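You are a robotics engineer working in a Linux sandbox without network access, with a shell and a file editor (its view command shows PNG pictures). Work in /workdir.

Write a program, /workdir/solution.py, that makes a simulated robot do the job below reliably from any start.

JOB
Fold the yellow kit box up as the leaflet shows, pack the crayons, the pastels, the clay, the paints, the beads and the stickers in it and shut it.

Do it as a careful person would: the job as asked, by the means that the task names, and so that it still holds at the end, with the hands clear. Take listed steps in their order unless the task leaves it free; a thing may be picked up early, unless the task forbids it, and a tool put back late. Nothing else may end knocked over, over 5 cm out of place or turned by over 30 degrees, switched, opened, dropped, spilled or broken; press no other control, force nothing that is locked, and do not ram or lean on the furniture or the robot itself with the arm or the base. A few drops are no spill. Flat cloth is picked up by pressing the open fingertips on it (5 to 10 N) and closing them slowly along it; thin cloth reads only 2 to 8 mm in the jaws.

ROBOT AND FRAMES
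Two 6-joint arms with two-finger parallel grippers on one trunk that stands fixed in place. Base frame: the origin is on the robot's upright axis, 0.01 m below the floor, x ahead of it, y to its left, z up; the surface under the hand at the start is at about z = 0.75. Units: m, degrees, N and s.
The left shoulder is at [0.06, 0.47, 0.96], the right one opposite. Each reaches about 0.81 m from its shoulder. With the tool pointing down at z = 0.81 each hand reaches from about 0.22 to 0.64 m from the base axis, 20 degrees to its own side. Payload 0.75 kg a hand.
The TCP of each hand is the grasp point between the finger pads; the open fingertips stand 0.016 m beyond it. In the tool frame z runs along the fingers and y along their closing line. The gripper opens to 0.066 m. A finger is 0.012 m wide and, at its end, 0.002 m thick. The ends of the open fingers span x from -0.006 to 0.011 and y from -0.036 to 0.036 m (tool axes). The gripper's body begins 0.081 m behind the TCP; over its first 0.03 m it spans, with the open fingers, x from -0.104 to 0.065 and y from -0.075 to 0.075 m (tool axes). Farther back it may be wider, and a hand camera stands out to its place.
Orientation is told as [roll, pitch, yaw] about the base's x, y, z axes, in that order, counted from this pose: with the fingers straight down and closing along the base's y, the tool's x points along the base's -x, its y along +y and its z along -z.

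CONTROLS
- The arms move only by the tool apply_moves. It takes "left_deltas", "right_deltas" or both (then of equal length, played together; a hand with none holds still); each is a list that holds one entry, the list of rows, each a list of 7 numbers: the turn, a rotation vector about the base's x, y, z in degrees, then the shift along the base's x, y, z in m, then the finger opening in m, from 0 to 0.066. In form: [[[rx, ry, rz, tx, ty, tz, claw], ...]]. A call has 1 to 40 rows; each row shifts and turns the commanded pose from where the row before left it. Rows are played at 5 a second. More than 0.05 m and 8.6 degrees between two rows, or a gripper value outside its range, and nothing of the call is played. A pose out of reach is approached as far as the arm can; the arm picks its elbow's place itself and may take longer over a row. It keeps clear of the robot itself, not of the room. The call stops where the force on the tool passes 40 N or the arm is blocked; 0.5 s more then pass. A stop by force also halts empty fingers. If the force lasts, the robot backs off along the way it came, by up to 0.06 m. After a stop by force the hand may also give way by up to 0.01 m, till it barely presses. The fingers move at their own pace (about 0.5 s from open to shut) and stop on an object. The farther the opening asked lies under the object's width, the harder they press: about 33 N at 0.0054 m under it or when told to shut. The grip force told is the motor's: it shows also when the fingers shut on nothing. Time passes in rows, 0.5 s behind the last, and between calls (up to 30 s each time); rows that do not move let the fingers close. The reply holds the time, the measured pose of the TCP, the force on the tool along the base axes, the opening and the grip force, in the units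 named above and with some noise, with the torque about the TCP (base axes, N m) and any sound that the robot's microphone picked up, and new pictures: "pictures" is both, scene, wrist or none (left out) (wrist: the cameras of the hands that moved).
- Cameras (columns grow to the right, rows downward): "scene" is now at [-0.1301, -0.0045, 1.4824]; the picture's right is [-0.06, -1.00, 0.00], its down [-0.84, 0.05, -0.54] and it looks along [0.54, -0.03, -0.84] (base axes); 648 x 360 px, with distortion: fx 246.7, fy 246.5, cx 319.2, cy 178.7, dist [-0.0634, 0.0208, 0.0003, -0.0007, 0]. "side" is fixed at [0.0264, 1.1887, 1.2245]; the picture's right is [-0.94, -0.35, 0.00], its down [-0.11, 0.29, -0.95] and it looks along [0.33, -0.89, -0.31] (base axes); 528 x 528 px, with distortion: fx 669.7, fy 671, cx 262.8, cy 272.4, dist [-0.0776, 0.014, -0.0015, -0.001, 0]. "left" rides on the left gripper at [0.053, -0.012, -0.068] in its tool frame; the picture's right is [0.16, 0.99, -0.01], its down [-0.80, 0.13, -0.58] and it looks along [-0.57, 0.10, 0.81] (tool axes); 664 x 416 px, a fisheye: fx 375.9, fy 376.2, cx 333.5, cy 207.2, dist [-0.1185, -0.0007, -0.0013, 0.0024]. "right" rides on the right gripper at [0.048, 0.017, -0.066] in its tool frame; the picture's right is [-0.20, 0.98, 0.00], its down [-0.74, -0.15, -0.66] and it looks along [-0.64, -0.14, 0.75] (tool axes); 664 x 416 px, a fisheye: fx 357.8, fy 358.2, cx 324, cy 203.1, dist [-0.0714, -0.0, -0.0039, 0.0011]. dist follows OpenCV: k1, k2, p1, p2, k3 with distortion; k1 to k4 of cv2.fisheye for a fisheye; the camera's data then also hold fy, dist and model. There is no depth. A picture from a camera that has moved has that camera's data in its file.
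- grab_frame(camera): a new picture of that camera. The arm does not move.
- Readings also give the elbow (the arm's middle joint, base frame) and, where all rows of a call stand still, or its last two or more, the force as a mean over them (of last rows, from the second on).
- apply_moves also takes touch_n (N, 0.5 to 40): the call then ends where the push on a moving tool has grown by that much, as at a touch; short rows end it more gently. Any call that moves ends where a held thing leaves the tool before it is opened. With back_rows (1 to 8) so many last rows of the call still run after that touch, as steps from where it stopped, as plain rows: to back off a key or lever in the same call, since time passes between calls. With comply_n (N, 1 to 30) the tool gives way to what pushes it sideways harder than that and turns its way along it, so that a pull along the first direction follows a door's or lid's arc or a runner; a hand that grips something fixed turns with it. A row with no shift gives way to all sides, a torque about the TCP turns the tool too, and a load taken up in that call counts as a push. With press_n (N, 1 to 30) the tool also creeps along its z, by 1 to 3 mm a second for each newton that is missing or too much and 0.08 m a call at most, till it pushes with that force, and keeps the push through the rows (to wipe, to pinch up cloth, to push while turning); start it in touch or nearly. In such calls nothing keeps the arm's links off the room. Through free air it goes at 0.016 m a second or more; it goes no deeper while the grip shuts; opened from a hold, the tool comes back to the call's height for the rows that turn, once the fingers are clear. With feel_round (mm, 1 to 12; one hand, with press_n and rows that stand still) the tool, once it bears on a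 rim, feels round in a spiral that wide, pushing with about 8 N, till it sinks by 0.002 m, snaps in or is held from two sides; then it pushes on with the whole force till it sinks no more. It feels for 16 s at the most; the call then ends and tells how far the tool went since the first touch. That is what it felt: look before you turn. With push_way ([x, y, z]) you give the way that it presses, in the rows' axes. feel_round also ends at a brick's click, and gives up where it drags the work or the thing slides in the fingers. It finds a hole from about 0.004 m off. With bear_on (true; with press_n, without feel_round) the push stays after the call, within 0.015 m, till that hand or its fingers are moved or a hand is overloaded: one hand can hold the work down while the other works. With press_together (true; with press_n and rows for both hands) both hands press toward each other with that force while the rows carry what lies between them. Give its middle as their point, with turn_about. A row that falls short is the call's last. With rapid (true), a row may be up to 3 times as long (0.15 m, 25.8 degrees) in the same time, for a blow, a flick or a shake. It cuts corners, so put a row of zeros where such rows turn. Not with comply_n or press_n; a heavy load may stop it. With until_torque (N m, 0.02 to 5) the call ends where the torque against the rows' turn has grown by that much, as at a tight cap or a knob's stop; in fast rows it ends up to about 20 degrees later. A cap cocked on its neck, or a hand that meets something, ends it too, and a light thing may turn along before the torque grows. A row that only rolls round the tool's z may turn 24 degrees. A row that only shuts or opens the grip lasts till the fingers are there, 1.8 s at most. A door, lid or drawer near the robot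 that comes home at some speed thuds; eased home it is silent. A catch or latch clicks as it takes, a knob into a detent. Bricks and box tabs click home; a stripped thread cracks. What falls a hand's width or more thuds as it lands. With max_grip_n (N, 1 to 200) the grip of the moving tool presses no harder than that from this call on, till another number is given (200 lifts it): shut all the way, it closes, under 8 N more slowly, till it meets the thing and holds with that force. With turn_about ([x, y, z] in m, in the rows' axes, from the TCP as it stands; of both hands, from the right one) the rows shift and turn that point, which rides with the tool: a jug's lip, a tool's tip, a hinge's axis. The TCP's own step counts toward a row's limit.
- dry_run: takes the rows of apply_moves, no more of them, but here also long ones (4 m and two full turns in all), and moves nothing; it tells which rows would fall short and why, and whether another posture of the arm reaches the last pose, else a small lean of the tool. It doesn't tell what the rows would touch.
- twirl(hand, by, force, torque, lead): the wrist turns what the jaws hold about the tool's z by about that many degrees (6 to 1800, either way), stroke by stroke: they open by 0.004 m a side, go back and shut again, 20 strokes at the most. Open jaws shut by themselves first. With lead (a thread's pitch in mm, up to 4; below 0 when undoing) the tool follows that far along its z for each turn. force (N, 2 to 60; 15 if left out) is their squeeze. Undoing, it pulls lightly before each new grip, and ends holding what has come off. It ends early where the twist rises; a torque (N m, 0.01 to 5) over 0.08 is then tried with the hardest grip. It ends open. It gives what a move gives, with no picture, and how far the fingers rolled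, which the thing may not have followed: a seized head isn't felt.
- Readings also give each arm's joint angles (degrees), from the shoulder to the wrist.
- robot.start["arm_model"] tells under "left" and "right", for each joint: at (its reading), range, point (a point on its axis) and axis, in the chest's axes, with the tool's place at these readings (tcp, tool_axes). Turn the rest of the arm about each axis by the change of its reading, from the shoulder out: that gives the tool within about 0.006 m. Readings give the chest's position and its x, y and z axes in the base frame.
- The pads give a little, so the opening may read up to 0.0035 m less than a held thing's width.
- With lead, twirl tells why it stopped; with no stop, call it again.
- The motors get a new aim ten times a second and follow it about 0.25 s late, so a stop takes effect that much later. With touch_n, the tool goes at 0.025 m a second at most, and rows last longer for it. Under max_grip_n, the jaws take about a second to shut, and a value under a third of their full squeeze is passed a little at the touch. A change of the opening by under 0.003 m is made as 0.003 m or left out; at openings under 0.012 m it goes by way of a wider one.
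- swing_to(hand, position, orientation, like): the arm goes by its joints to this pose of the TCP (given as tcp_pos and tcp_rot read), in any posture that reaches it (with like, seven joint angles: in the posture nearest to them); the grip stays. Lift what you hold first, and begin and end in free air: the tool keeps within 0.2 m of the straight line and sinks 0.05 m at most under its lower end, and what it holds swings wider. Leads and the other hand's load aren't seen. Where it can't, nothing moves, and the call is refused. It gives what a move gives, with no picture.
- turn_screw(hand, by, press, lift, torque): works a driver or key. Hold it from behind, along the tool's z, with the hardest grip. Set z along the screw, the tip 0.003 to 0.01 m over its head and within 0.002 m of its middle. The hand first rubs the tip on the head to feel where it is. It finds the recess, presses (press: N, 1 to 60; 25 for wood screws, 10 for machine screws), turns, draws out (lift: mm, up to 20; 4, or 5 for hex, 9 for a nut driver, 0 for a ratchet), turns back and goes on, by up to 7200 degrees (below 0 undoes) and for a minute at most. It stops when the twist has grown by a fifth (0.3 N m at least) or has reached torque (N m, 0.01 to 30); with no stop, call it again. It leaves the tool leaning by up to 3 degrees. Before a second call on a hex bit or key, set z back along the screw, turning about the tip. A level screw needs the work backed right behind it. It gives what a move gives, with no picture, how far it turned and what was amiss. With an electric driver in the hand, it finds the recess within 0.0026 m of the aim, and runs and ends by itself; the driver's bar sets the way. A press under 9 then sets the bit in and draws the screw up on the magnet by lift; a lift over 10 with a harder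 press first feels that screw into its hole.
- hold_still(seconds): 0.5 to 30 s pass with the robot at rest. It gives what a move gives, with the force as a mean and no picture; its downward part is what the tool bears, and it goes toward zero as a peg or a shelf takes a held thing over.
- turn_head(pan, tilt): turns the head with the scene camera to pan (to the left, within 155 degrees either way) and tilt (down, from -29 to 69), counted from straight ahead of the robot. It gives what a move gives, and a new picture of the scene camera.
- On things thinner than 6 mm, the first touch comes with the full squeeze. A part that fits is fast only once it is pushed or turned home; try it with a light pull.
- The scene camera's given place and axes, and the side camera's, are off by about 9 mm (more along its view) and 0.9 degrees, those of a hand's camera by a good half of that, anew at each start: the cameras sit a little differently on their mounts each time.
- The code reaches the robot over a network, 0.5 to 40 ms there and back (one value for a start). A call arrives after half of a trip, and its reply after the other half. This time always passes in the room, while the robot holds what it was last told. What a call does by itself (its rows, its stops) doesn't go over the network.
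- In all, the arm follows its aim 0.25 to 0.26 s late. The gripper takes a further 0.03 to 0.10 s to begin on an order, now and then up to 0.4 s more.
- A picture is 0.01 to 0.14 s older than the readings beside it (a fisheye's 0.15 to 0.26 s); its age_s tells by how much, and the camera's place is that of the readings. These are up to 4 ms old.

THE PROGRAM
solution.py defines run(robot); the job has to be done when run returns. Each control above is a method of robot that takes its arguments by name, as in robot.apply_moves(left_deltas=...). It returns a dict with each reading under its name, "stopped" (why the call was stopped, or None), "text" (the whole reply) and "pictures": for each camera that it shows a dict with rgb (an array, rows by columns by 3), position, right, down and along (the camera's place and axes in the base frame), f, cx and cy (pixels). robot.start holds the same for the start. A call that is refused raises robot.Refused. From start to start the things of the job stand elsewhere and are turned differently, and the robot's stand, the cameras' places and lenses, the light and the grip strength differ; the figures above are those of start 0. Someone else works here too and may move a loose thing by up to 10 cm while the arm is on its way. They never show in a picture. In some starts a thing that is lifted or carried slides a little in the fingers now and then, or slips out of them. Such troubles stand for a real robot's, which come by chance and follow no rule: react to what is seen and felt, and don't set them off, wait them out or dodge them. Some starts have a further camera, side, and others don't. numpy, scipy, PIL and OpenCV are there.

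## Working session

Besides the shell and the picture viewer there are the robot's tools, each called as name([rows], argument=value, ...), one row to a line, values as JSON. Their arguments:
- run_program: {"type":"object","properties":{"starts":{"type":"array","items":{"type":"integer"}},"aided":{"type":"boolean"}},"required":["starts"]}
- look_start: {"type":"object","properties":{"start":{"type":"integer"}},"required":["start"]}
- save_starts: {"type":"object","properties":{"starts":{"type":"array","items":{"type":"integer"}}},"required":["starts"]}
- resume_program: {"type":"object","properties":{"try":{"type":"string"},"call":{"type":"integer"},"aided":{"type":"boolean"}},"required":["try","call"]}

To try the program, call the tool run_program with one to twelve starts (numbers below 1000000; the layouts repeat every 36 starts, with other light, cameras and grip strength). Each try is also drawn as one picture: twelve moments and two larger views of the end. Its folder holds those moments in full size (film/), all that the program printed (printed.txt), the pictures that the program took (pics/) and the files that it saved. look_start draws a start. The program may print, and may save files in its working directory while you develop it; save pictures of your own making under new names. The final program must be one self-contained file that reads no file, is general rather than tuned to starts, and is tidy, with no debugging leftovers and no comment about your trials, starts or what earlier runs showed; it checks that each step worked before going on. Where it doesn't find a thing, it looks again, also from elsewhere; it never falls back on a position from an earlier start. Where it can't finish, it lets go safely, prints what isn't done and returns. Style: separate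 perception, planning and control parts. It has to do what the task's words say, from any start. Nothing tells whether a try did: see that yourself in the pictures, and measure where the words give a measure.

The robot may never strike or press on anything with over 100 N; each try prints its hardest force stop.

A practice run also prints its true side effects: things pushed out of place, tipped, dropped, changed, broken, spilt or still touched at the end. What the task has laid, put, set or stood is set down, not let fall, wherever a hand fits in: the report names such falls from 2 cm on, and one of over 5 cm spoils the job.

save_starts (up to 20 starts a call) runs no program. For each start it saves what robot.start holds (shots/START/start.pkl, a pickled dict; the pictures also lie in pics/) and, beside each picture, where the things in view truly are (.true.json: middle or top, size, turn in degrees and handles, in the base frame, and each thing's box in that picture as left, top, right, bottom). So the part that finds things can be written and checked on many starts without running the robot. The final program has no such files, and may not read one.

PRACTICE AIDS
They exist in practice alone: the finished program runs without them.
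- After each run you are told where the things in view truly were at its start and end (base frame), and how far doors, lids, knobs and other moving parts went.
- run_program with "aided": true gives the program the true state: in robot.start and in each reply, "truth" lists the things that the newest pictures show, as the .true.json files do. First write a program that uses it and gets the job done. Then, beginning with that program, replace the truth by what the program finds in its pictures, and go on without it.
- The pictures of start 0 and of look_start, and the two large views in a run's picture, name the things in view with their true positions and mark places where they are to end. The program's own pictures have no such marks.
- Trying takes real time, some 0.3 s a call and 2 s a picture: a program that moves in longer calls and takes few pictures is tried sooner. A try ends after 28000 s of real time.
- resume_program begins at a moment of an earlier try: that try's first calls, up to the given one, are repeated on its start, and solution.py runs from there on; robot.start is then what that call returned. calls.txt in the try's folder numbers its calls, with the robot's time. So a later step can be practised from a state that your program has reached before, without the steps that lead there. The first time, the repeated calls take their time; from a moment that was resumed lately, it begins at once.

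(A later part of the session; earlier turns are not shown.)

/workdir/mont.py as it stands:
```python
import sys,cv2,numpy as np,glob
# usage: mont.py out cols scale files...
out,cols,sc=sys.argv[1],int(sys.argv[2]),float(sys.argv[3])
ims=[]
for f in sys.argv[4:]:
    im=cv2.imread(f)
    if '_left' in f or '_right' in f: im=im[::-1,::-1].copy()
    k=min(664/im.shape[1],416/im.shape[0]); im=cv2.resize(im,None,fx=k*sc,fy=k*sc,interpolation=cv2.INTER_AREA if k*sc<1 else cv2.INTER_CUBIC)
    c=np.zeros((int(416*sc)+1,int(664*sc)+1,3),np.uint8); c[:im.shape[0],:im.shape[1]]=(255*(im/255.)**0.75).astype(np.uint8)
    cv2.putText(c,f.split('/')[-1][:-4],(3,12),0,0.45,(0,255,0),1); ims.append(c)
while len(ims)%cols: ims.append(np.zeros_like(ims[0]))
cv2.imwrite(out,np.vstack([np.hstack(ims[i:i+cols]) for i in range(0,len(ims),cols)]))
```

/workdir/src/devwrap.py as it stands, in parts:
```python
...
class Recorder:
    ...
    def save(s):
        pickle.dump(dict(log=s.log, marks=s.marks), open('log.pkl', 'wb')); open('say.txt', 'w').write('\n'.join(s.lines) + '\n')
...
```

```bash
cd /workdir && python3 - <<'E'
from PIL import Image, ImageDraw
import glob
out=Image.new('RGB',(1280,900))
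for i,s in enumerate(range(1032,1044)):
    f=sorted(glob.glob(f'runs/093_start{s}/film/*.png'))[-1]
    im=Image.open(f).convert('RGB').crop((220,140,440,305)).resize((320,240),Image.LANCZOS)
    ImageDraw.Draw(im).text((4,4),str(s),fill='red')
    out.paste(im,((i%4)*320,(i//4)*240))
out.crop((0,0,1280,720)).save('ends093.png')
E
P=runs/093_start1034/pics; python3 mont.py m1034.png 3 0.64 $P/181_scene.png $P/183_left.png $P/184_right.png $P/211_scene.png $P/213_left.png $P/214_right.png $P/234_scene.png $P/236_left.png $P/237_right.png $P/251_scene.png $P/253_left.png $P/254_right.png $P/269_scene.png $P/271_left.png $P/272_right.png
```

```text
(no output)
```

View /workdir/ends093.png

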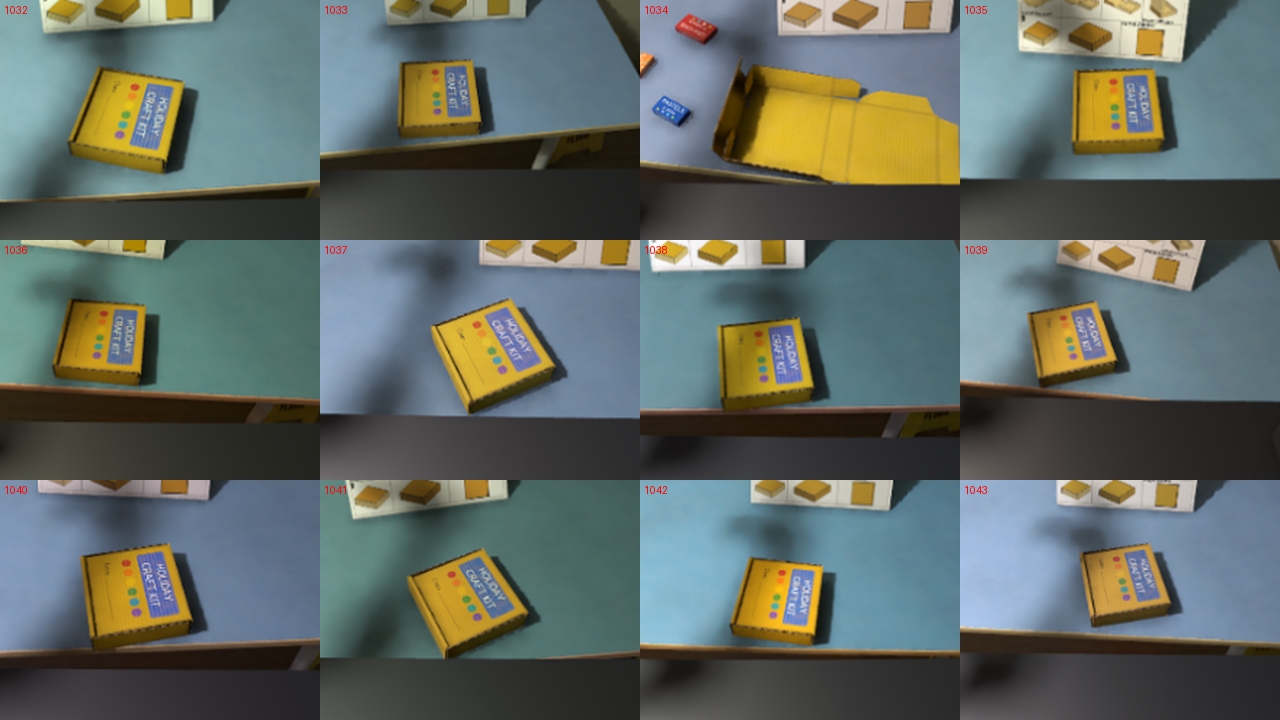

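View /workdir/m1034.png

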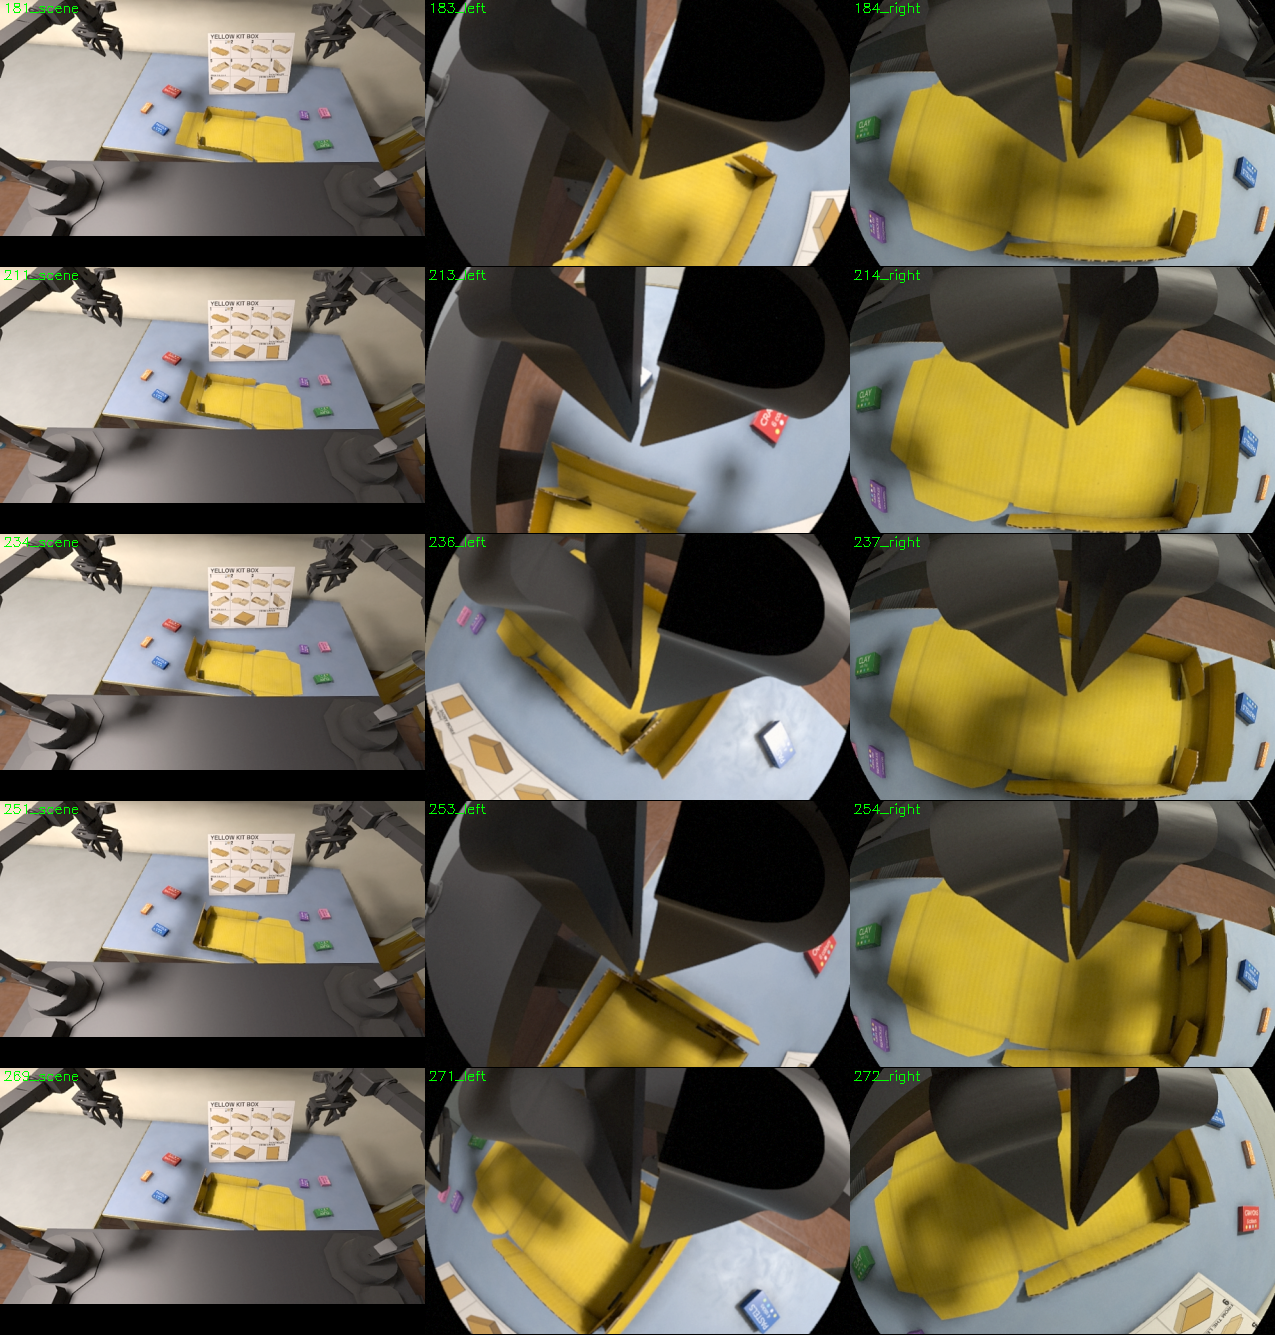

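```bash
cd /workdir && cat src/70_job.py
```

```text
# ======================================================================================
# The job
# ======================================================================================
SETTING_TIME = 6  # seconds for which a crease is held so that it keeps its share of the bend
OVERSHOOT = 11 * MM  # a pushing finger that gets this far beyond its aim has lost the card
PACK_GRIP = 12  # newtons
FRICTION_READING = 6  # newtons that the joints' friction adds to the reading of a hand that presses down


class Job:
    def __init__(self, arms):
        self.arms, self.world, self.watcher = arms, arms.world, Watcher(arms)
        self.lifted = False  # whether the pack in hand has not been set down since it was lifted
        self.corrections = dict.fromkeys(PACKS, 0)  # how often a pack has been moved inside the box

    def slide_box(self, *groups):
        """Slides the box if that eases a step of each group; tells whether it has."""
        choices = [pairings(self.world, steps) for steps in groups]
        costs = [best_team(self.world, pairs).cost for pairs in choices]
        return self.slide(max(costs) > EASY and better_placement(self.world, choices, sum(costs) - 0.5))

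    def slide(self, drag):
        if drag:
            self.attempt(self.drag, drag)
            self.watcher.survey()
        return bool(drag)

    def attempt(self, action, *plans):
        """Tells whether an action ran to its end; if not, the hands back off."""
        try:
            action(*plans)
        except Failure:
            R.say('FAILED', str(__import__('sys').exc_info()[1])[:80])
            self.arms.back_off()
            return False
        return True

    def play(self, phase, *plans, **options):
        paths = {plan.hand: plan.stroke[phase] for plan in plans if phase in plan.stroke}
        if paths:
            self.arms.move(paths, **options)

    def bear_down(self, phase, plan, factors, slack):
        """Plays a phase with ever more downward force till the hand is down; tells whether it came close to that."""
        for factor in factors:
            path = [point._replace(load=point.load * [1, 1, factor, 1, 1, 1]) for point in plan.stroke[phase]]
            self.arms.move({plan.hand: path}, rest=1)
            R.say('pressed %.1f' % (self.arms.miss(plan.hand)[2] / MM))
            if self.arms.miss(plan.hand)[2] < slack:
                break
        return self.arms.miss(plan.hand)[2] < slack + 5 * MM

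    def begin(self, *plans):
        self.arms.swing({**PARKING, **self.arms.first_stations(*plans)})
        self.play("approach", *plans, rest=1)
        R.say('hop! %.1f' % (max(self.arms.miss(plan.hand)[2] for plan in plans) / MM))
        if any(self.arms.miss(plan.hand)[2] > 10 * MM for plan in plans):
            raise Failure("a hand has come down on something")
        self.arms.settle(plans[0].hand)

    def drag(self, plan):
        self.begin(plan)
        self.play("grip", plan, max_grip_n=25, rest=4)
        self.play("drag", plan, rest=1)
        self.world.move_box(plan.make.keywords["motion"])
        self.play("release", plan, max_grip_n=200)
        self.play("leave", plan)

    def hold_down(self, worker, holder):
        """The holding hand presses the box down, more gently after an overload, and leans against the coming push."""
        arms, hold = self.arms, holder.stroke["hold"][0]
        pushes = [point.load * [1, 1, 0, 0, 0, 0] for phase in worker.stroke.values() for point in phase]
        pressing = hold.load * (0.6 if holder.hand in arms.overloaded else 1)
        bracing, arms.overloaded = pressing - 0.5 * max(pushes, key=np.linalg.norm), []
        arms.land({plan.hand: plan.stroke["land"][0] for plan in (worker, holder) if "land" in plan.stroke})
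        self.play("grip", holder, rest=3)
        arms.move({holder.hand: [hold._replace(load=pressing), hold._replace(load=bracing)]})
        lacking = FRICTION_READING - pressing[2] - arms.servos[holder.hand].force[2]
        R.say('hop? %.1f' % lacking)
        if lacking > 4 and "land" in holder.stroke:
            arms.move({holder.hand: [hold._replace(load=bracing - np.r_[min(lacking, 8) * Z, 0, 0, 0])]})

    def wedge(self, worker, inward):
        """Slides the outer finger up to a flap's edge; it hops higher if it sticks to the table."""
        arms, hand = self.arms, worker.hand
        arms.land({hand: worker.stroke["land"][0]})
        table = arms.lower_finger(hand)[2]
        for height in MM * np.array([0, 1.5, 3.5, 6]):
            arms.move({hand: [shifted(point, height * Z) for point in worker.stroke["hop"]]})
            R.say('hop %.1f z %.1f' % (arms.miss(hand) @ inward / MM, arms.miss(hand)[2] / MM))
            if arms.miss(hand) @ inward > -3 * MM or arms.lower_finger(hand)[2] > table + 0.6 * MM:
                break
        self.play("wedge", worker)
        R.say('wedge %.1f z %.1f' % (arms.miss(hand) @ inward / MM, arms.miss(hand)[2] / MM))

    def pry(self, worker):
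        """Works the outer finger under a flat flap's edge."""
        arms, hand, jog = self.arms, worker.hand, worker.stroke["jog"][0]
        inward, table = unit(jog.load[:3] * [1, 1, 0]), arms.lower_finger(hand)[2]
        wanted = jog.tip[2, 3] - worker.stroke["land"][0].tip[2, 3]
        for _ in range(3):
            self.wedge(worker, inward)
            if arms.miss(hand) @ inward < OVERSHOOT:
                break
            arms.offsets[hand] = arms.offsets[hand] - 3 * MM * inward
            self.play("retreat", worker)
        else:
            raise Failure("the finger slides over the card")
        for _ in range(4):
            arms.move({hand: [jog]}, rest=1)
            rise = arms.lower_finger(hand)[2] - table
            if rise > 0.65 * wanted:
                break
            jog = shifted(jog, (wanted - rise) * Z)
        R.say('rise %.1f in %.1f' % (rise / MM, arms.miss(hand) @ inward / MM))
        if arms.miss(hand) @ inward < OVERSHOOT:
            arms.offsets[hand] = arms.offsets[hand] + np.clip(arms.miss(hand) @ inward, -5 * MM, 5 * MM) * inward
        self.play("back", worker)
        self.wedge(worker, inward)
        if "loosen" in worker.stroke:
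            self.play("loosen", worker)
            self.play("retreat", worker)
            self.wedge(worker, inward)

    def fold(self, worker, holder):
        self.begin(worker, holder)
        self.hold_down(worker, holder)
        if "wedge" in worker.stroke:
            self.pry(worker)
        self.play("lift", worker)
        if "nip" in worker.stroke:
            self.play("nip", worker)
            self.arms.wait(SETTING_TIME)
        self.play("grip", worker, rest=3)
        self.play("fold", worker)
        if worker.make.func is ear_folding:
            self.arms.settle(worker.hand)
        self.arms.wait(SETTING_TIME)
        self.play("unload", worker)
        self.play("leave", worker)
        self.play("leave", holder)

    def lock_front(self, worker, holder):
        self.begin(worker, holder)
        self.hold_down(worker, holder)
        self.play("stand", worker, max_grip_n=30)
        self.play("roll", worker)
        if not self.bear_down("bend", worker, (1, 1.6, 2.2), 5 * MM):
            raise Failure("the inner wall does not roll over")
        clicks = 0 if self.has_worked(LOCK_FRONT) else self.arms.clicks
        for _ in range(5):
            for phase, rest in (("close", 2), ("squeeze", 7), ("rock", 3)):
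                self.play(phase, worker, max_grip_n=30, rest=rest)
            if self.arms.servos[worker.hand].width < 0.013:
                for phase, grip in (("regrip", 10), ("drag", 10), ("home", 20)):
                    self.play(phase, worker, max_grip_n=grip, rest=6)
            self.play("reopen", worker, max_grip_n=200)
            if self.arms.clicks > clicks:
                break
        else:
            raise Failure("the tabs do not click home")
        self.play("leave", worker)
        self.play("leave", holder)

    def shut_lid(self, swing, holder):
        """The right hand swings the lid over and hands it to the left one, which tucks the flap in."""
        self.begin(swing, holder)
        self.hold_down(swing, holder)
        self.play("fold", swing, rest=2)
        self.play("straddle", swing, rest=3)
        self.play("leave", holder)
        self.play("lower", swing)
        self.watcher.survey(LID_HELD, self.world.angles, busy=swing.hand)
        if lid_turn(self.world) < 115:
            raise Failure("the lid has slipped from the fingers")
        self.watcher.survey(LID_HELD, busy=swing.hand)
        self.hand_over(swing)

    def shut_again(self, nudge, stopper):
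        """The right hand pushes a lid that has sprung back over the box; the left one keeps the box from sliding."""
        self.begin(nudge, stopper)
        self.play("meet", stopper)
        self.play("fold", nudge, stopper)
        self.arms.wait(SETTING_TIME)
        self.play("unload", stopper)
        self.play("leave", stopper)
        self.watcher.survey({"back wall": 86, "lid": 64, "lid flap": 62}, busy=nudge.hand)
        self.hand_over(nudge)

    def meet(self, plan):
        self.arms.swing(self.arms.first_stations(plan))
        self.play("approach", plan)
        self.play("meet", plan)

    def hand_over(self, giver):
        """The left hand takes the lid over from the right one, which then backs the box."""
        _, _, tuck, backer = best_team(self.world, pairings(self.world, [TUCK_FLAP]))
        if not tuck:
            raise Failure("the flap is out of reach")
        self.meet(tuck)
        self.play("leave", giver)
        self.meet(backer)
        self.tuck_flap(tuck, backer)

    def tuck_flap(self, tuck, backer):
        """Lowers the lid with its flap held back, and farther back if it lands on the front wall."""
        arms, backward = self.arms, self.world.box[:3, 1]
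        for _ in range(3):
            self.play("hold", tuck, backer)
            if arms.miss(tuck.hand)[2] < 6 * MM and arms.miss(tuck.hand) @ backward > -12 * MM:
                break
            arms.offsets[tuck.hand] = arms.offsets[tuck.hand] + 6 * MM * backward
        else:
            raise Failure("the flap does not go in")
        arms.offsets[tuck.hand] = 0 * Z
        self.play("unload", tuck, backer, rest=1)
        self.world.expect({"lid flap": 87 * DEG})
        self.play("open", tuck)
        self.press_home(tuck)
        self.play("leave", backer)

    def press_lid(self, plan, idle):
        self.begin(plan, idle)
        self.press_home(plan)

    def press_home(self, plan):
        if not self.bear_down("press", plan, (1, 3, 6), 0):
            raise Failure("the lid does not go down")
        self.arms.wait(SETTING_TIME)
        self.play("leave", plan)

    def perform(self, *groups):
        """Does the easiest step of the first group and looks at the result; returns the step if it has worked."""
        for _ in range(4):
            slid = self.slide_box(*groups)
            _, step, worker, holder = best_team(self.world, pairings(self.world, groups[0]))
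            if not slid and (step or not self.slide(plan_return(self.world))):
                break
        if not step:
            raise Failure("there is no room for the hands")
        action = {front_locking: self.lock_front, lid_swinging: self.shut_lid, lid_nudging: self.shut_again,
                  lid_pressing: self.press_lid}.get(step.make, self.fold)
        before = self.world.angles
        finished = self.attempt(action, worker, holder)
        self.watcher.survey(step.outcome, before)
        worked = finished and self.has_worked(step)
        self.world.failed_plans = [] if worked else self.world.failed_plans + [worker]
        return step if worked else None

    def work_off(self, steps):
        """Does steps till the pictures show that each has worked."""
        for _ in range(len(steps) + 6):
            done = self.perform(steps)
            steps = [step for step in steps if step is not done]
            if not steps:
                return
        if not all(map(self.has_worked, steps)):
            raise Failure(f"the {next(iter(steps[0].outcome))} does not stay folded")

    def has_worked(self, step):
        return all(self.world.angles[name] >= least * DEG
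                   for name, least in zip(step.outcome, np.atleast_1d(step.least)))

    def is_holding(self, plan):
        """Whether the jaws are as far apart as the pack is wide or, should it stand on its edge, as it is thick."""
        _, wider, thicker = plan.make.keywords["pack"].size - self.arms.servos[plan.hand].width
        return abs(wider) < 0.009 or abs(thicker) < 0.005

    def carry(self, start, end):
        self.lifted = True
        self.play("lift", start, carrying=True)
        self.arms.swing({end.hand: self.arms.station(end.hand, end.stroke["lift"][-1])}, carrying=True)
        self.play("lower", end, rest=1, carrying=True)
        self.arms.settle(end.hand)

    def set_down(self, plan):
        self.play("sink", plan, rest=1, carrying=True)
        self.arms.land({plan.hand: plan.stroke["set"][0]})
        self.lifted = False
        self.play("release", plan, max_grip_n=200, rest=3)
        self.play("leave", plan)

    def transfer(self, take, put):
        self.begin(take)
        self.play("reach", take)
        self.arms.land({take.hand: take.stroke["touch"][0]})
        R.say('hop@ %.1f' % (self.arms.offsets[take.hand][2] / MM))
        if self.arms.offsets[take.hand][2] > 12.5 * MM:
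            self.arms.move({take.hand: take.stroke["approach"][:1]})
            raise Failure("a finger has come down on a pack")
        self.play("grip", take, max_grip_n=PACK_GRIP, rest=7)
        if not self.is_holding(take):
            raise Failure("the fingers have missed the pack")
        try:
            if not is_short(take, put):
                self.carry(take, put)
            self.set_down(put)
        except Slip:
            raise
        except Failure:
            if self.arms.servos[put.hand].target.width == 0 and self.is_holding(take):
                self.carry(put, take)
                self.set_down(take)
            raise

    def rake(self, plan):
        self.begin(plan)
        self.arms.land({plan.hand: point for point in plan.stroke.get("set", ())})
        self.play("rake", plan)
        self.play("leave", plan)

    def plan_packing(self, name):
        """The way to bring a pack into the box. Where there is none, the box or the pack is to be moved first."""
        world = self.world
        team = plan_transfer(world, name, slots(world, name))
        if team is not NO_TEAM or self.slide_box([packing_step(world, name)]):
            return team
        rake = plan_rake(world, name)
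        if rake:
            self.attempt(self.rake, rake)
            return NO_TEAM
        team = plan_transfer(world, name, nearer_spots(world, name))
        if team is NO_TEAM:
            self.slide(plan_room(world, corners(world.things[name])))
        return team

    def move_pack(self, name, pack):
        """Makes one move that brings a pack nearer to its place, and finds it anew."""
        world, watcher = self.world, self.watcher
        world.things[name], inside = pack, is_inside(world, pack)
        tidying = not self.lifted and plan_tidying(world, name)
        if tidying:
            self.attempt(self.rake, tidying)
        else:
            _, _, take, put = self.plan_packing(name)
            if take and self.attempt(self.transfer, take, put):
                return watcher.recheck(name, put.make.keywords["pack"])
        return watcher.search(name) or (slots(world, name)[0] if inside and not self.lifted else None)

    def uncover(self, name):
        """Slides the box away from where it may hide a pack, and looks for that again."""
        self.world.things.pop(name, None)
        self.slide(plan_return(self.world) or plan_room(self.world, transform(self.world.box, HIDING_PLACES)))
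        return self.watcher.search(name)

    def pack(self, name, pack, neatly):
        """Lays a pack, last seen as `pack`, in its place; tells whether it had to.

        One that has fallen into the box is laid down anew. After some corrections it may lie in there as it will.
        """
        world, self.lifted = self.world, False
        for tries in range(14):
            if pack and is_inside(world, pack):
                corrections = self.corrections[name]
                if corrections == 4 or not self.lifted and is_packed(world, name, pack, neatly and corrections < 2):
                    self.watcher.packed.add(name)
                    world.things.pop(name, None)
                    return tries > 0
                self.corrections[name] += 1
            self.watcher.packed.discard(name)
            pack = self.move_pack(name, pack) if pack else self.uncover(name)
        raise Failure(f"the {name} cannot be brought into the box")

    def fold_box(self, groups=FOLDING):
        for steps in groups:
            self.work_off(steps)
            if steps[0] is LOCK_FRONT:
                self.world.locked = list(LOCK_FRONT.outcome)
                self.watcher.survey(LOCK_FRONT.outcome)

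    def pack_box(self):
        """Lays the packs in one after the other, then checks them all once more."""
        world = self.world
        self.slide_box(*([packing_step(world, name)] for name in PACKS))
        for name in PACKS:
            self.pack(name, self.watcher.search(name), neatly=True)
        for _ in range(3):
            self.watcher.survey()
            moved = [self.pack(name, self.watcher.recheck(name, slots(world, name)[0]), neatly=False) for name in PACKS]
            if not any(moved):
                break

    def shut_box(self):
        for _ in range(7):
            turn = lid_turn(self.world)
            if turn > LID_UP:
                steps = [PRESS_LID] if turn > 165 else [NUDGE_LID, TUCK_FLAP]
            else:
                steps = [LIFT_LID] * (not self.has_worked(LIFT_LID)) + [SWING_LID, TUCK_FLAP]
            if self.perform(*([step] for step in steps)) and lid_turn(self.world) > 175:
                return
        raise Failure("the lid does not stay shut")


def run(robot):
    arms = Arms(robot, World({hand: Kinematics(hand) for hand in HANDS}))
    job = Job(arms)
    parts = {"finding the box": job.watcher.calibrate, "folding it": job.fold_box,
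             "packing it": job.pack_box, "shutting it": job.shut_box}
    try:
        for name, part in list(parts.items()):
            part()
            del parts[name]
    except (Failure, robot.Refused) as failure:
        print(f"Not done: {', '.join(parts)} ({failure}).")
        arms.back_off()
    job.attempt(arms.swing, PARKING)
```

```bash
cd /workdir && cat src/devwrap.py src/e7.py build.py; cat src/60_control.py
```

```text
import pickle, time, base64, traceback
np.set_printoptions(precision=1, suppress=True, linewidth=200)
class Recorder:
    """dev only: logs every call and checkpoints"""
    def __init__(s, robot, n0=0):
        s.r = robot; s.start = robot.start; s.Refused = robot.Refused; s.n = n0; s.log = []; s.marks = {}; s.ctx = None; s.truth = robot.start.get('truth'); s.lines = []
        s.rec('start', {}, robot.start)
    def rec(s, name, kw, res):
        e = {k: v for k, v in res.items() if k not in ('pictures', 'text')}
        e['pictures'] = {c: {k: v for k, v in p.items() if k != 'rgb'} for c, p in res.get('pictures', {}).items()}
        e['extra'] = [l for l in res['text'].split('\n') if not l.startswith(('left', 'right', 'chest', 'head', 'time', 'taken', 'stops so far'))]
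        e.update(n=s.n, call=name, kw=kw)
        if e['extra']: s.say('!', ' '.join(e['extra']).replace('the force on the tool passed its limit', 'FORCE').split('the hardest at')[-1][:70])
        if s.ctx:
            a = s.ctx; e['state'] = a.world.state.copy(); e['mounts'] = dict(a.world.mounts); e['things'] = {k: tuple(v) for k, v in a.world.things.items()}
            e['servo'] = {h: dict(q=v.q, w=v.width, target=tuple(v.target), lean=v.lean.copy(), bias=v.bias.copy(), command=v.command) for h, v in a.servos.items()}
        if res.get('truth'): s.truth = res['truth']
        if 'time_s' in res: s.last = res
        s.log.append(e)
    def say(s, *a): s.lines.append(f'[{s.n}] ' + ' '.join(map(str, a)))
    def __getattr__(s, name):
        def f(**kw):
            res = getattr(s.r, name)(**kw); s.n += 1; s.rec(name, kw, res); return res
        return f
    def mark(s, name, extra=None):
        a = s.ctx
        s.marks[name] = pickle.loads(pickle.dumps(dict(n=s.n, extra=extra, world=(a.world.state, a.world.covariance, a.world.mounts), things={k: tuple(v) for k, v in a.world.things.items()}, offset=s.__dict__.get('offset'), outline=a.world.table_outline, casts=a.world.casts,
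            servo={h: dict(q=v.q, width=v.width, target=tuple(v.target), lean=v.lean, bias=v.bias, command=v.command) for h, v in a.servos.items()})))
        s.say('== mark', name, 't', s.last['time_s'] if 'last' in s.__dict__ else '')
    def save(s):
        pickle.dump(dict(log=s.log, marks=s.marks), open('log.pkl', 'wb')); open('say.txt', 'w').write('\n'.join(s.lines) + '\n')
def restore(robot, M):
    rec = Recorder(robot, M.get('n', 0)); w = World({h: Kinematics(h) for h in HANDS})
    if 'world' in M: w.state, w.covariance, w.mounts = M['world']
    w.things = {k: Solid(*v) for k, v in M.get('things', {}).items()}; rec.offset = M.get('offset'); w.table_outline = M.get('outline', w.table_outline); w.casts = M.get('casts', {})
    if 'servo' in M:
        a = Arms.__new__(Arms); a.overloaded = []; a.robot, a.world, a.servos, a.offsets, a.clicks = rec, w, {}, dict.fromkeys(HANDS, 0 * Z), 0
        for h, d in M['servo'].items():
            v = Servo.__new__(Servo); v.__dict__.update(d, kinematics=w.kinematics[h], target=Row(*d['target'])); a.servos[h] = v
    else: a = Arms(rec, w)
    rec.ctx = a
    global R; R = rec
    return a
def _push(self):
    compliance = np.stack([self.kinematics.deflection(self.q, axis) for axis in np.eye(6)[:3]], 1)
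    return np.linalg.lstsq(compliance, self.loaded(self.target) - self.q, rcond=None)[0]
Servo.push = _push; Servo.force = np.zeros(3)
def tell(tag, *hands):
    a = R.ctx; B = inverse(a.world.box)
    for h in hands:
        R.say(tag, h[0], 'at', transform(B, a.tip(h)[:3, 3]) / MM, 'miss', B[:3, :3] @ a.miss(h) / MM, 'push', B[:3, :3] @ a.servos[h].push(), 'F', np.round(B[:3, :3] @ R.last[h + '_wrist_force']).astype(int), 'w %.0f' % (a.servos[h].width / MM))
def short(n): return ''.join(x[0] for x in n.replace('yellow kit box ', '').split())
def snap(tag, *cams):
    for c in cams: R.grab_frame(camera=c)
    if R.truth:
        b = [t for t in R.truth if t['name'] == 'yellow kit box']
        R.say(tag, 'TRUE', *['tilt %s' % t['tilt'] for t in b if t['tilt']], ' '.join(sorted('%s=%.1f' % (short(t['name']), t['now']) for t in R.truth if abs(t.get('now', 0)) > .5 and not (short(t['name']) in ('fw', 'iw', 'wt', 'lfe', 'rfe', 'ls', 'rs') and R.ctx.world.angles['lid flap'] > 1))))
def run(robot):
    global SAVED
    if robot.start.get('time_s', 1) == 0 and 'MOCK' not in globals(): SAVED = base64.b64encode(pickle.dumps({}))
    a = restore(robot, pickle.loads(base64.b64decode(SAVED)))
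    try: experiment(a, a.world)
    except Exception as e: R.say('Traceback', *['%s:%d' % (f.name, f.lineno) for f in traceback.extract_tb(e.__traceback__)[-6:]], repr(e)[:150])
    finally: R.save()
def tool(w, p, pointing, closing, off=0):
    z = unit(pointing); y = unit(np.array(closing) - z * (z @ closing))
    return w.box @ pose(np.array(p) * MM - y * off, np.stack([np.cross(y, z), y, z], 1))
def lean(d, a): return -Z * np.cos(a * DEG) - unit(d) * np.sin(a * DEG)
def now(n): return ([x['now'] for x in R.truth if x['name'].endswith(n)] + [np.nan])[0]
def spy(job, pics=()):
    play, begin = job.play, job.begin
    def wrapped(phase, W=None, *more, **kw):
        if not W: return
        r = play(phase, W, *more, **kw)
        if phase in pics and phase in W.stroke: tell(phase, W.hand); snap(phase, W.hand)
        return r
    def begun(*plans):
        R.say('plan', plans[0].make.func.__name__[:9], *['%s %.2f %s' % (p.hand[0], p.cost, [np.round(v / MM) if k == 'way' else v for k, v in p.make.keywords.items() if k not in ('motion', 'bend', 'press', 'pack')]) for p in plans]); return begin(*plans)
    def surveyed(expected=None, before=None, busy=None, survey=job.watcher.survey):
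        n = len(R.log); s0 = job.world.state.copy(); views = survey(expected, before, busy); R.log[-1]['survey'] = (s0, expected, before, busy, list(job.world.locked)); check(n, expected); return views
    def inspected(name, near, *more, inspect=job.watcher.inspect):
        p = inspect(name, near, *more); T = [t for t in R.truth or () if t['name'] == name]; w = R.ctx.world
        R.log[-1]['inspect'] = (name, tuple(near), p and tuple(p))
        if p and T and 'MOCK' not in globals():
            c = transform(R.offset, T[0]['centre'])
            R.say('pack', name, 'err', (p.pose[:3, 3] - c) / MM, 'turn %.0f' % ((np.arctan2(p.pose[1, 0], p.pose[0, 0]) / DEG - T[0].get('turn', T[0].get('yaw', 0)) + 45) % 90 - 45), 'w %.0f' % (p.size[1] / MM), 'in box', transform(inverse(w.box), c) / MM)
        else: R.say('pack', name, bool(p), bool(T))
        return p
    job.play, job.begin, job.watcher.survey, job.watcher.inspect = wrapped, begun, surveyed, inspected
    return job
SYNC = False
def check(n, expected):
    w = R.ctx.world; T = list({t['name']: t for e in R.log[n:] if e['pictures'] for t in e.get('truth', ())}.values())
    if 'MOCK' in globals() or not T: return R.say('seen', *['%s=%.0f' % (short(k), w.angles[k] / DEG) for k in expected or ()])
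    A = {t['name'][15:]: t['now'] * DEG for t in T if 'now' in t}
    B = R.offset @ true_pose(T, {**w.angles, **A}); D = inverse(B) @ w.box
    R.say('seen err %.1f %.1f %.1f' % (D[0, 3] / MM, D[1, 3] / MM, D[1, 0] / DEG), *['%s=%.0f/%.0f' % (short(k), w.angles[k] / DEG, A.get(k, np.nan) / DEG) for k in HINGES if k in (expected or ()) or abs(A.get(k, w.angles[k]) - w.angles[k]) > 6 * DEG])
    R.log[-1]['true'] = (B, A, expected)
    if SYNC: w.expect(A); w.state[w.slots['box'][2:5]] = np.arctan2(B[1, 0], B[0, 0]), B[0, 3], B[1, 3]
def true_pose(T, angles):
    F = panel_frames(angles); A = []; B = []
    for t in T:
        n = t['name'].replace('yellow kit box ', '')
        if n == 'yellow kit box': A.append((0, 0)); B.append(t['centre'][:2])
        if n in HINGES: A.append(transform(F[n], PANELS[n].pivot)[:2]); B.append(t['pivot'][:2])
    A = np.array(A); B = np.array(B); a = A - A.mean(0); b = B - B.mean(0)
    M = pose(axes=rotation(Z * np.arctan2((a[:, 0] * b[:, 1] - a[:, 1] * b[:, 0]).sum(), (a * b).sum()))); M[:2, 3] = B.mean(0) - M[:2, :2] @ A.mean(0)
    return M
def calibrated(a):
    Watcher(a).calibrate(); w = a.world; R.offset = w.box @ inverse(pose(w.table * Z) @ true_pose(R.start['truth'], {})); R.mark('cal')
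    T = {t['name']: t for t in R.start['truth']}
    R.say('table %.4f' % w.table, 'leaflet' in w.things, *[(transform(inverse(R.offset), w.things[n].pose[:3, 3]) - T[n]['centre'])[:2] / MM if n in w.things and n in T else n for n in PACKS])
def experiment(a, w):
    j = spy(Job(a), SPY)
    parts = dict(cal=lambda: calibrated(a), **{t: partial(j.fold_box, [g]) for t, g in zip(['s', 'e', 'f1', 'f2', 'b', 'w'], FOLDING)}, p=j.pack_box, l=j.shut_box)
    done = pickle.loads(base64.b64decode(SAVED)).get('name')
    if done in ('f2', 'b', 'w', 'p'): w.locked = list(LOCK_FRONT.outcome); w.expect({k: v * DEG for k, v in LOCK_FRONT.outcome.items()})
    if done == 'p': j.watcher.packed = set(PACKS); j.watcher.survey()
    for tag in list(parts)[list(parts).index(done) + 1 if done else 0:]:
        parts[tag]()
        if tag != 'cal': R.mark(tag)
        if tag == UNTIL: break
SPY = ('rake',)
UNTIL = ''
import sys,glob,pickle,base64
# build.py exp.py [calN | run mark]
def mark_at(f,name):
    P=pickle.load(open(f,'rb'))
    if name in P['marks']: return dict(P['marks'][name],name=name)
    n=int(name); k,M=[(k,m) for k,m in P['marks'].items() if m['n']<=n][-1]; L={e['n']:e for e in P['log']}
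    e=[L[j] for j in sorted(L) if j<=n and 'time_s' in L[j]][-1]; S=L[n]['servo'] if L[n] is not e else {h:dict(v,q=L[n+1]['servo'][h]['q'],w=L[n+1]['servo'][h]['w']) for h,v in e['servo'].items()}
    return dict(M,name=k,n=n,world=(L[n+1]['state'],*M['world'][1:]),things=L[n+1].get('things',M['things']),servo={h:dict(v,width=v['w']) for h,v in S.items()})
src=''.join(open(f).read() for f in sorted(glob.glob('src/[0-9]*.py')))
if len(sys.argv)>1:
    M={}
    if len(sys.argv)==3: M=dict(world=pickle.load(open(sys.argv[2]+'.pkl','rb')))
    if len(sys.argv)==4:
        f=glob.glob(f'runs/{sys.argv[2]}*/log.pkl')[0]; M=mark_at(f,sys.argv[3]); print('resume',f.split('/')[1],'call',M['n'])
    i=sys.argv[2][3:] if len(sys.argv)==3 else f.split('/')[1].split('start')[1] if len(sys.argv)==4 else ''
    if M.get('offset') is None and glob.glob(f'off{i}.pkl'): M['offset']=pickle.load(open(f'off{i}.pkl','rb'))
    if len(sys.argv)==4 and not M.get('casts'): M['casts']=pickle.load(open('casts.pkl','rb')).get(int(i),{})
    src+='\n\nSAVED=%r\n'%base64.b64encode(pickle.dumps(M)).decode()+open('src/devwrap.py').read()+open('src/'+sys.argv[1]).read()
else: src=''.join(l for l in src.splitlines(True) if 'R.say(' not in l)
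compile(src,'s','exec'); open('solution.py','w').write(src.rstrip()+'\n')
# ======================================================================================
# Control
# ======================================================================================
Row = namedtuple("Row", "q width load heading", defaults=(None,))


class Servo:
    """Leads one soft arm's command by its sag and its friction, so that the joints arrive where they should."""

    def __init__(self, kinematics, reply):
        self.kinematics = kinematics
        self.read(reply)
        self.target = Row(self.q, OPEN, NO_LOAD)
        self.lean, self.bias = np.zeros(6), np.zeros(6)
        self.command = kinematics.forward(self.aim(self.q) + START_LEAD)

    def read(self, reply):
        self.q = self.kinematics.read_joints(reply)
        self.width = reply[self.kinematics.hand + "_width"]
        self.force = np.array(reply[self.kinematics.hand + "_wrist_force"])

    def aim(self, q):
        load = self.kinematics.gravity_load(q)
        return q - SAG_PER_LOAD * load + self.lean * (FRICTION + FRICTION_PER_LOAD * np.abs(load)) + self.bias

    def loaded(self, row):
        return row.q + self.kinematics.deflection(row.q, row.load)

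    def advance(self, row):
        """The robot's row of seven numbers that leads on to this target."""
        loaded = self.loaded(row)
        if row.heading is None:
            change = (loaded - self.loaded(self.target)) / (0.04 * DEG) + (loaded - row.q) / (0.5 * DEG)
        else:
            ahead = pose(MM * row.heading) @ self.kinematics.forward(row.q)
            change = 0.25 * np.sign(self.kinematics.solve(ahead, row.q) - row.q)
        self.lean = np.clip(self.lean + change, -1, 1)
        self.bias *= np.exp(-np.abs(row.q - self.target.q)[:5].max() / (40 * DEG))
        command = self.kinematics.forward(self.aim(loaded))
        turn = rotation_vector(command[:3, :3] @ self.command[:3, :3].T) / DEG
        deltas = np.r_[turn, command[:3, 3] - self.command[:3, 3], row.width]
        self.target, self.command = row, command
        return deltas

    def pieces(self, rows, deltas):
        """Into how many rows each row has to be cut. A hand that presses hard, or is to, goes in small steps."""
        turns, shifts = deltas[:, :3], deltas[:, 3:6]
        deeper = -shifts @ unit(self.force) * (np.linalg.norm(self.force) > 20)
        lower = -shifts[:, 2] * [row.load[2] < -5.5 for row in rows]
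        sizes = (np.linalg.norm(turns, axis=1) / 8.5, np.linalg.norm(shifts, axis=1) / 0.049,
                 deeper / (3 * MM), lower / (5 * MM))
        return np.maximum(np.ceil(np.max(sizes, 0)), 1).astype(int)

    def correct(self):
        """Learns from where the joints came to rest in free air."""
        error = self.target.q - self.q
        off = np.abs(error) > DEG * np.array([0.08, 0.08, 0.12, 0.2, 0.2, 0.5])
        self.bias += np.clip(error, -DEG, DEG) * off * np.where(error * self.lean > 0, 0.8, 0.3)
        self.lean = np.sign(error) * off

    def recover(self):
        """After a stop the robot has put its command back to where the arm stands."""
        self.target = Row(self.q, self.target.width, NO_LOAD)
        self.lean, self.bias = np.zeros(6), np.zeros(6)
        self.command = self.kinematics.forward(self.aim(self.q))


class Arms:
    """Moves the fingertips of both hands along true paths and takes pictures."""

    def __init__(self, robot, world):
        self.robot, self.world = robot, world
        self.servos = {hand: Servo(world.kinematics[hand], robot.start) for hand in HANDS}
        self.offsets = dict.fromkeys(HANDS, 0 * Z)  # what a hand has learnt by touch; added to its waypoints
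        self.clicks, self.overloaded = 0, []

    def tip(self, hand):
        return self.world.tip(hand, self.servos[hand].q)

    def target(self, hand):
        return self.world.tip(hand, self.servos[hand].target.q)

    def miss(self, hand):
        return self.tip(hand)[:3, 3] - self.target(hand)[:3, 3]

    def lower_finger(self, hand):
        tip, width = self.tip(hand), self.servos[hand].width
        return tip[:3, 3] - np.sign(tip[2, 1]) * tip[:3, 1] * width / 2

    def views(self, reply):
        joints = {hand: servo.q for hand, servo in self.servos.items()}
        widths = {hand: servo.width for hand, servo in self.servos.items()}
        return [View(camera, picture, joints, widths, self.world.casts.get(camera, 1))
                for camera, picture in reply["pictures"].items() if camera != "side"]

    def look(self, *cameras):
        return [view for camera in cameras for view in self.views(self.robot.grab_frame(camera=camera))]

    def note(self, reply):
        """Takes in the readings of a reply; raises if the robot stopped."""
        self.clicks += reply["text"].count("click")
        for servo in self.servos.values():
            servo.read(reply)
            if reply["stopped"]:
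                servo.recover()
        if reply["stopped"]:
            self.overloaded = re.findall(r"(\w+) hand\): the force", reply["stopped"])
            raise (Slip if "left the tool" in reply["stopped"] else Failure)(reply["stopped"])
        return reply

    def wait(self, seconds):
        self.note(self.robot.hold_still(seconds=seconds))

    def play(self, rows, rest=0, carrying=False, **options):
        """Plays equally long lists of rows, one for each hand that moves. A slip ends them only if `carrying`."""
        rows = {hand: part + part[-1:] * rest for hand, part in rows.items()}
        deltas = np.array([[self.servos[hand].advance(row) for row in part] for hand, part in rows.items()])
        pieces = np.max([self.servos[hand].pieces(rows[hand], part) for hand, part in zip(rows, deltas)], 0)
        deltas[..., :6] /= pieces[None, :, None]
        deltas = np.round(np.repeat(deltas, pieces, 1), 9)
        both = {hand: rows.get(hand, [servo.target] * len(pieces)) for hand, servo in self.servos.items()}
        for first in range(0, deltas.shape[1], 40):
            lists = {hand + "_deltas": [part[first:first + 40].tolist()] for hand, part in zip(rows, deltas)}
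            try:
                self.note(self.robot.apply_moves(**lists, **options))
            except Slip as stop:
                if carrying:
                    raise
                played = first + int(re.findall(r"row (\d+)", f"{stop} row 40")[0])
                done = min(np.searchsorted(np.cumsum(pieces), played), len(pieces) - 1)
                remainder = {hand: part[done:] for hand, part in both.items()}
                return self.play(remainder, carrying=len(pieces) == 1, **options)

    def move(self, paths, rest=0, **options):
        """Follows straight lines through waypoints; the hands reach their n-th waypoints together."""
        rows = {hand: [self.servos[hand].target] for hand in paths}
        for leg in zip(*([shifted(goal, self.offsets[hand]) for goal in path] for hand, path in paths.items())):
            starts = [self.world.tip(hand, rows[hand][-1].q) for hand in paths]
            count = 1
            for start, goal in zip(starts, leg):
                distance, angle = separation(start, goal.tip)
                count = max(count, int(np.ceil(max(distance / goal.pace, angle / min(7 * DEG, 8 * goal.pace)) - 0.2)))
            for hand, start, goal in zip(paths, starts, leg):
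                before = rows[hand][-1]
                for share in np.arange(1, count + 1) / count:
                    q = self.world.joints_for(hand, blend(start, goal.tip, share), rows[hand][-1].q)
                    if q[2] < KINK + DEG or np.any(q < JOINT_RANGE[0]) or np.any(q > JOINT_RANGE[1]):
                        raise Failure(f"the {hand} hand cannot reach its way")
                    rows[hand].append(Row(q, before.width + share * (goal.width - before.width),
                                          before.load + share * (goal.load - before.load), goal.heading))
        self.play({hand: part[1:] for hand, part in rows.items()}, rest, **options)

    def land(self, goals):
        """Lets the hands sink under their waypoints' loads till they bear; later moves keep to the height found."""
        self.offsets.update({hand: self.offsets[hand] * [1, 1, 0] + LANDING * Z for hand in goals})
        for _ in range(8):
            if not goals:
                return
            self.move({hand: [goal] for hand, goal in goals.items()}, rest=1)
            for hand in goals:
                self.offsets[hand] = self.offsets[hand] + self.miss(hand) * Z
            goals = {hand: goal for hand, goal in goals.items() if abs(self.miss(hand)[2]) > 0.5 * MM}

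    def swing(self, goals, rest=0, carrying=False):
        """Moves by the joints through free air; `goals` holds joint angles and an opening for a hand."""
        self.offsets.update(dict.fromkeys(goals, 0 * Z))
        before = {hand: self.servos[hand].target[:2] for hand in HANDS}
        rows = {hand: [] for hand in HANDS}
        for station in Room(self.world).route(before, goals):
            count = 0
            for hand in HANDS:
                tips = [self.world.tip(hand, q) for q in np.linspace(before[hand][0], station[hand][0], 9)]
                distance, angle = 8 * np.max([separation(a, b) for a, b in zip(tips, tips[1:])], 0)
                count = max(count, int(np.ceil(max(distance / 0.042, angle / (8 * DEG), 1e-3))))
            for hand in HANDS:
                rows[hand] += [Row(q, station[hand][1], NO_LOAD)
                               for q in np.linspace(before[hand][0], station[hand][0], count + 1)[1:]]
            before = station
        self.play({hand: rows[hand] for hand in goals}, rest, carrying)

    def station(self, hand, waypoint):
        return self.world.joints_for(hand, waypoint.tip), waypoint.width

    def first_stations(self, *plans):
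        return {plan.hand: self.station(plan.hand, plan.stroke["approach"][0]) for plan in plans}

    def back_off(self):
        """After a stop: both hands let go and rise, the higher one first."""
        room = Room(self.world)
        for hand in sorted(HANDS, key=lambda hand: -self.tip(hand)[2, 3]):
            servo = self.servos[hand]
            rows = [Row(q, min(servo.width + 0.016, OPEN), NO_LOAD)
                    for q in np.linspace(servo.q, room.lifted(hand, servo.q, 0.07, 0), 8)]
            with suppress(Failure):
                self.play({hand: rows[:1] * 2 + rows}, max_grip_n=200)

    def settle(self, *hands, within=1.5 * MM):
        """Works off what is left of the hands' errors in free air."""
        for _ in range(4):
            off = [hand for hand in hands if np.linalg.norm(self.miss(hand)) > within]
            if not off:
                return
            for hand in off:
                self.servos[hand].correct()
            self.play({hand: [self.servos[hand].target] for hand in off}, rest=1)
```

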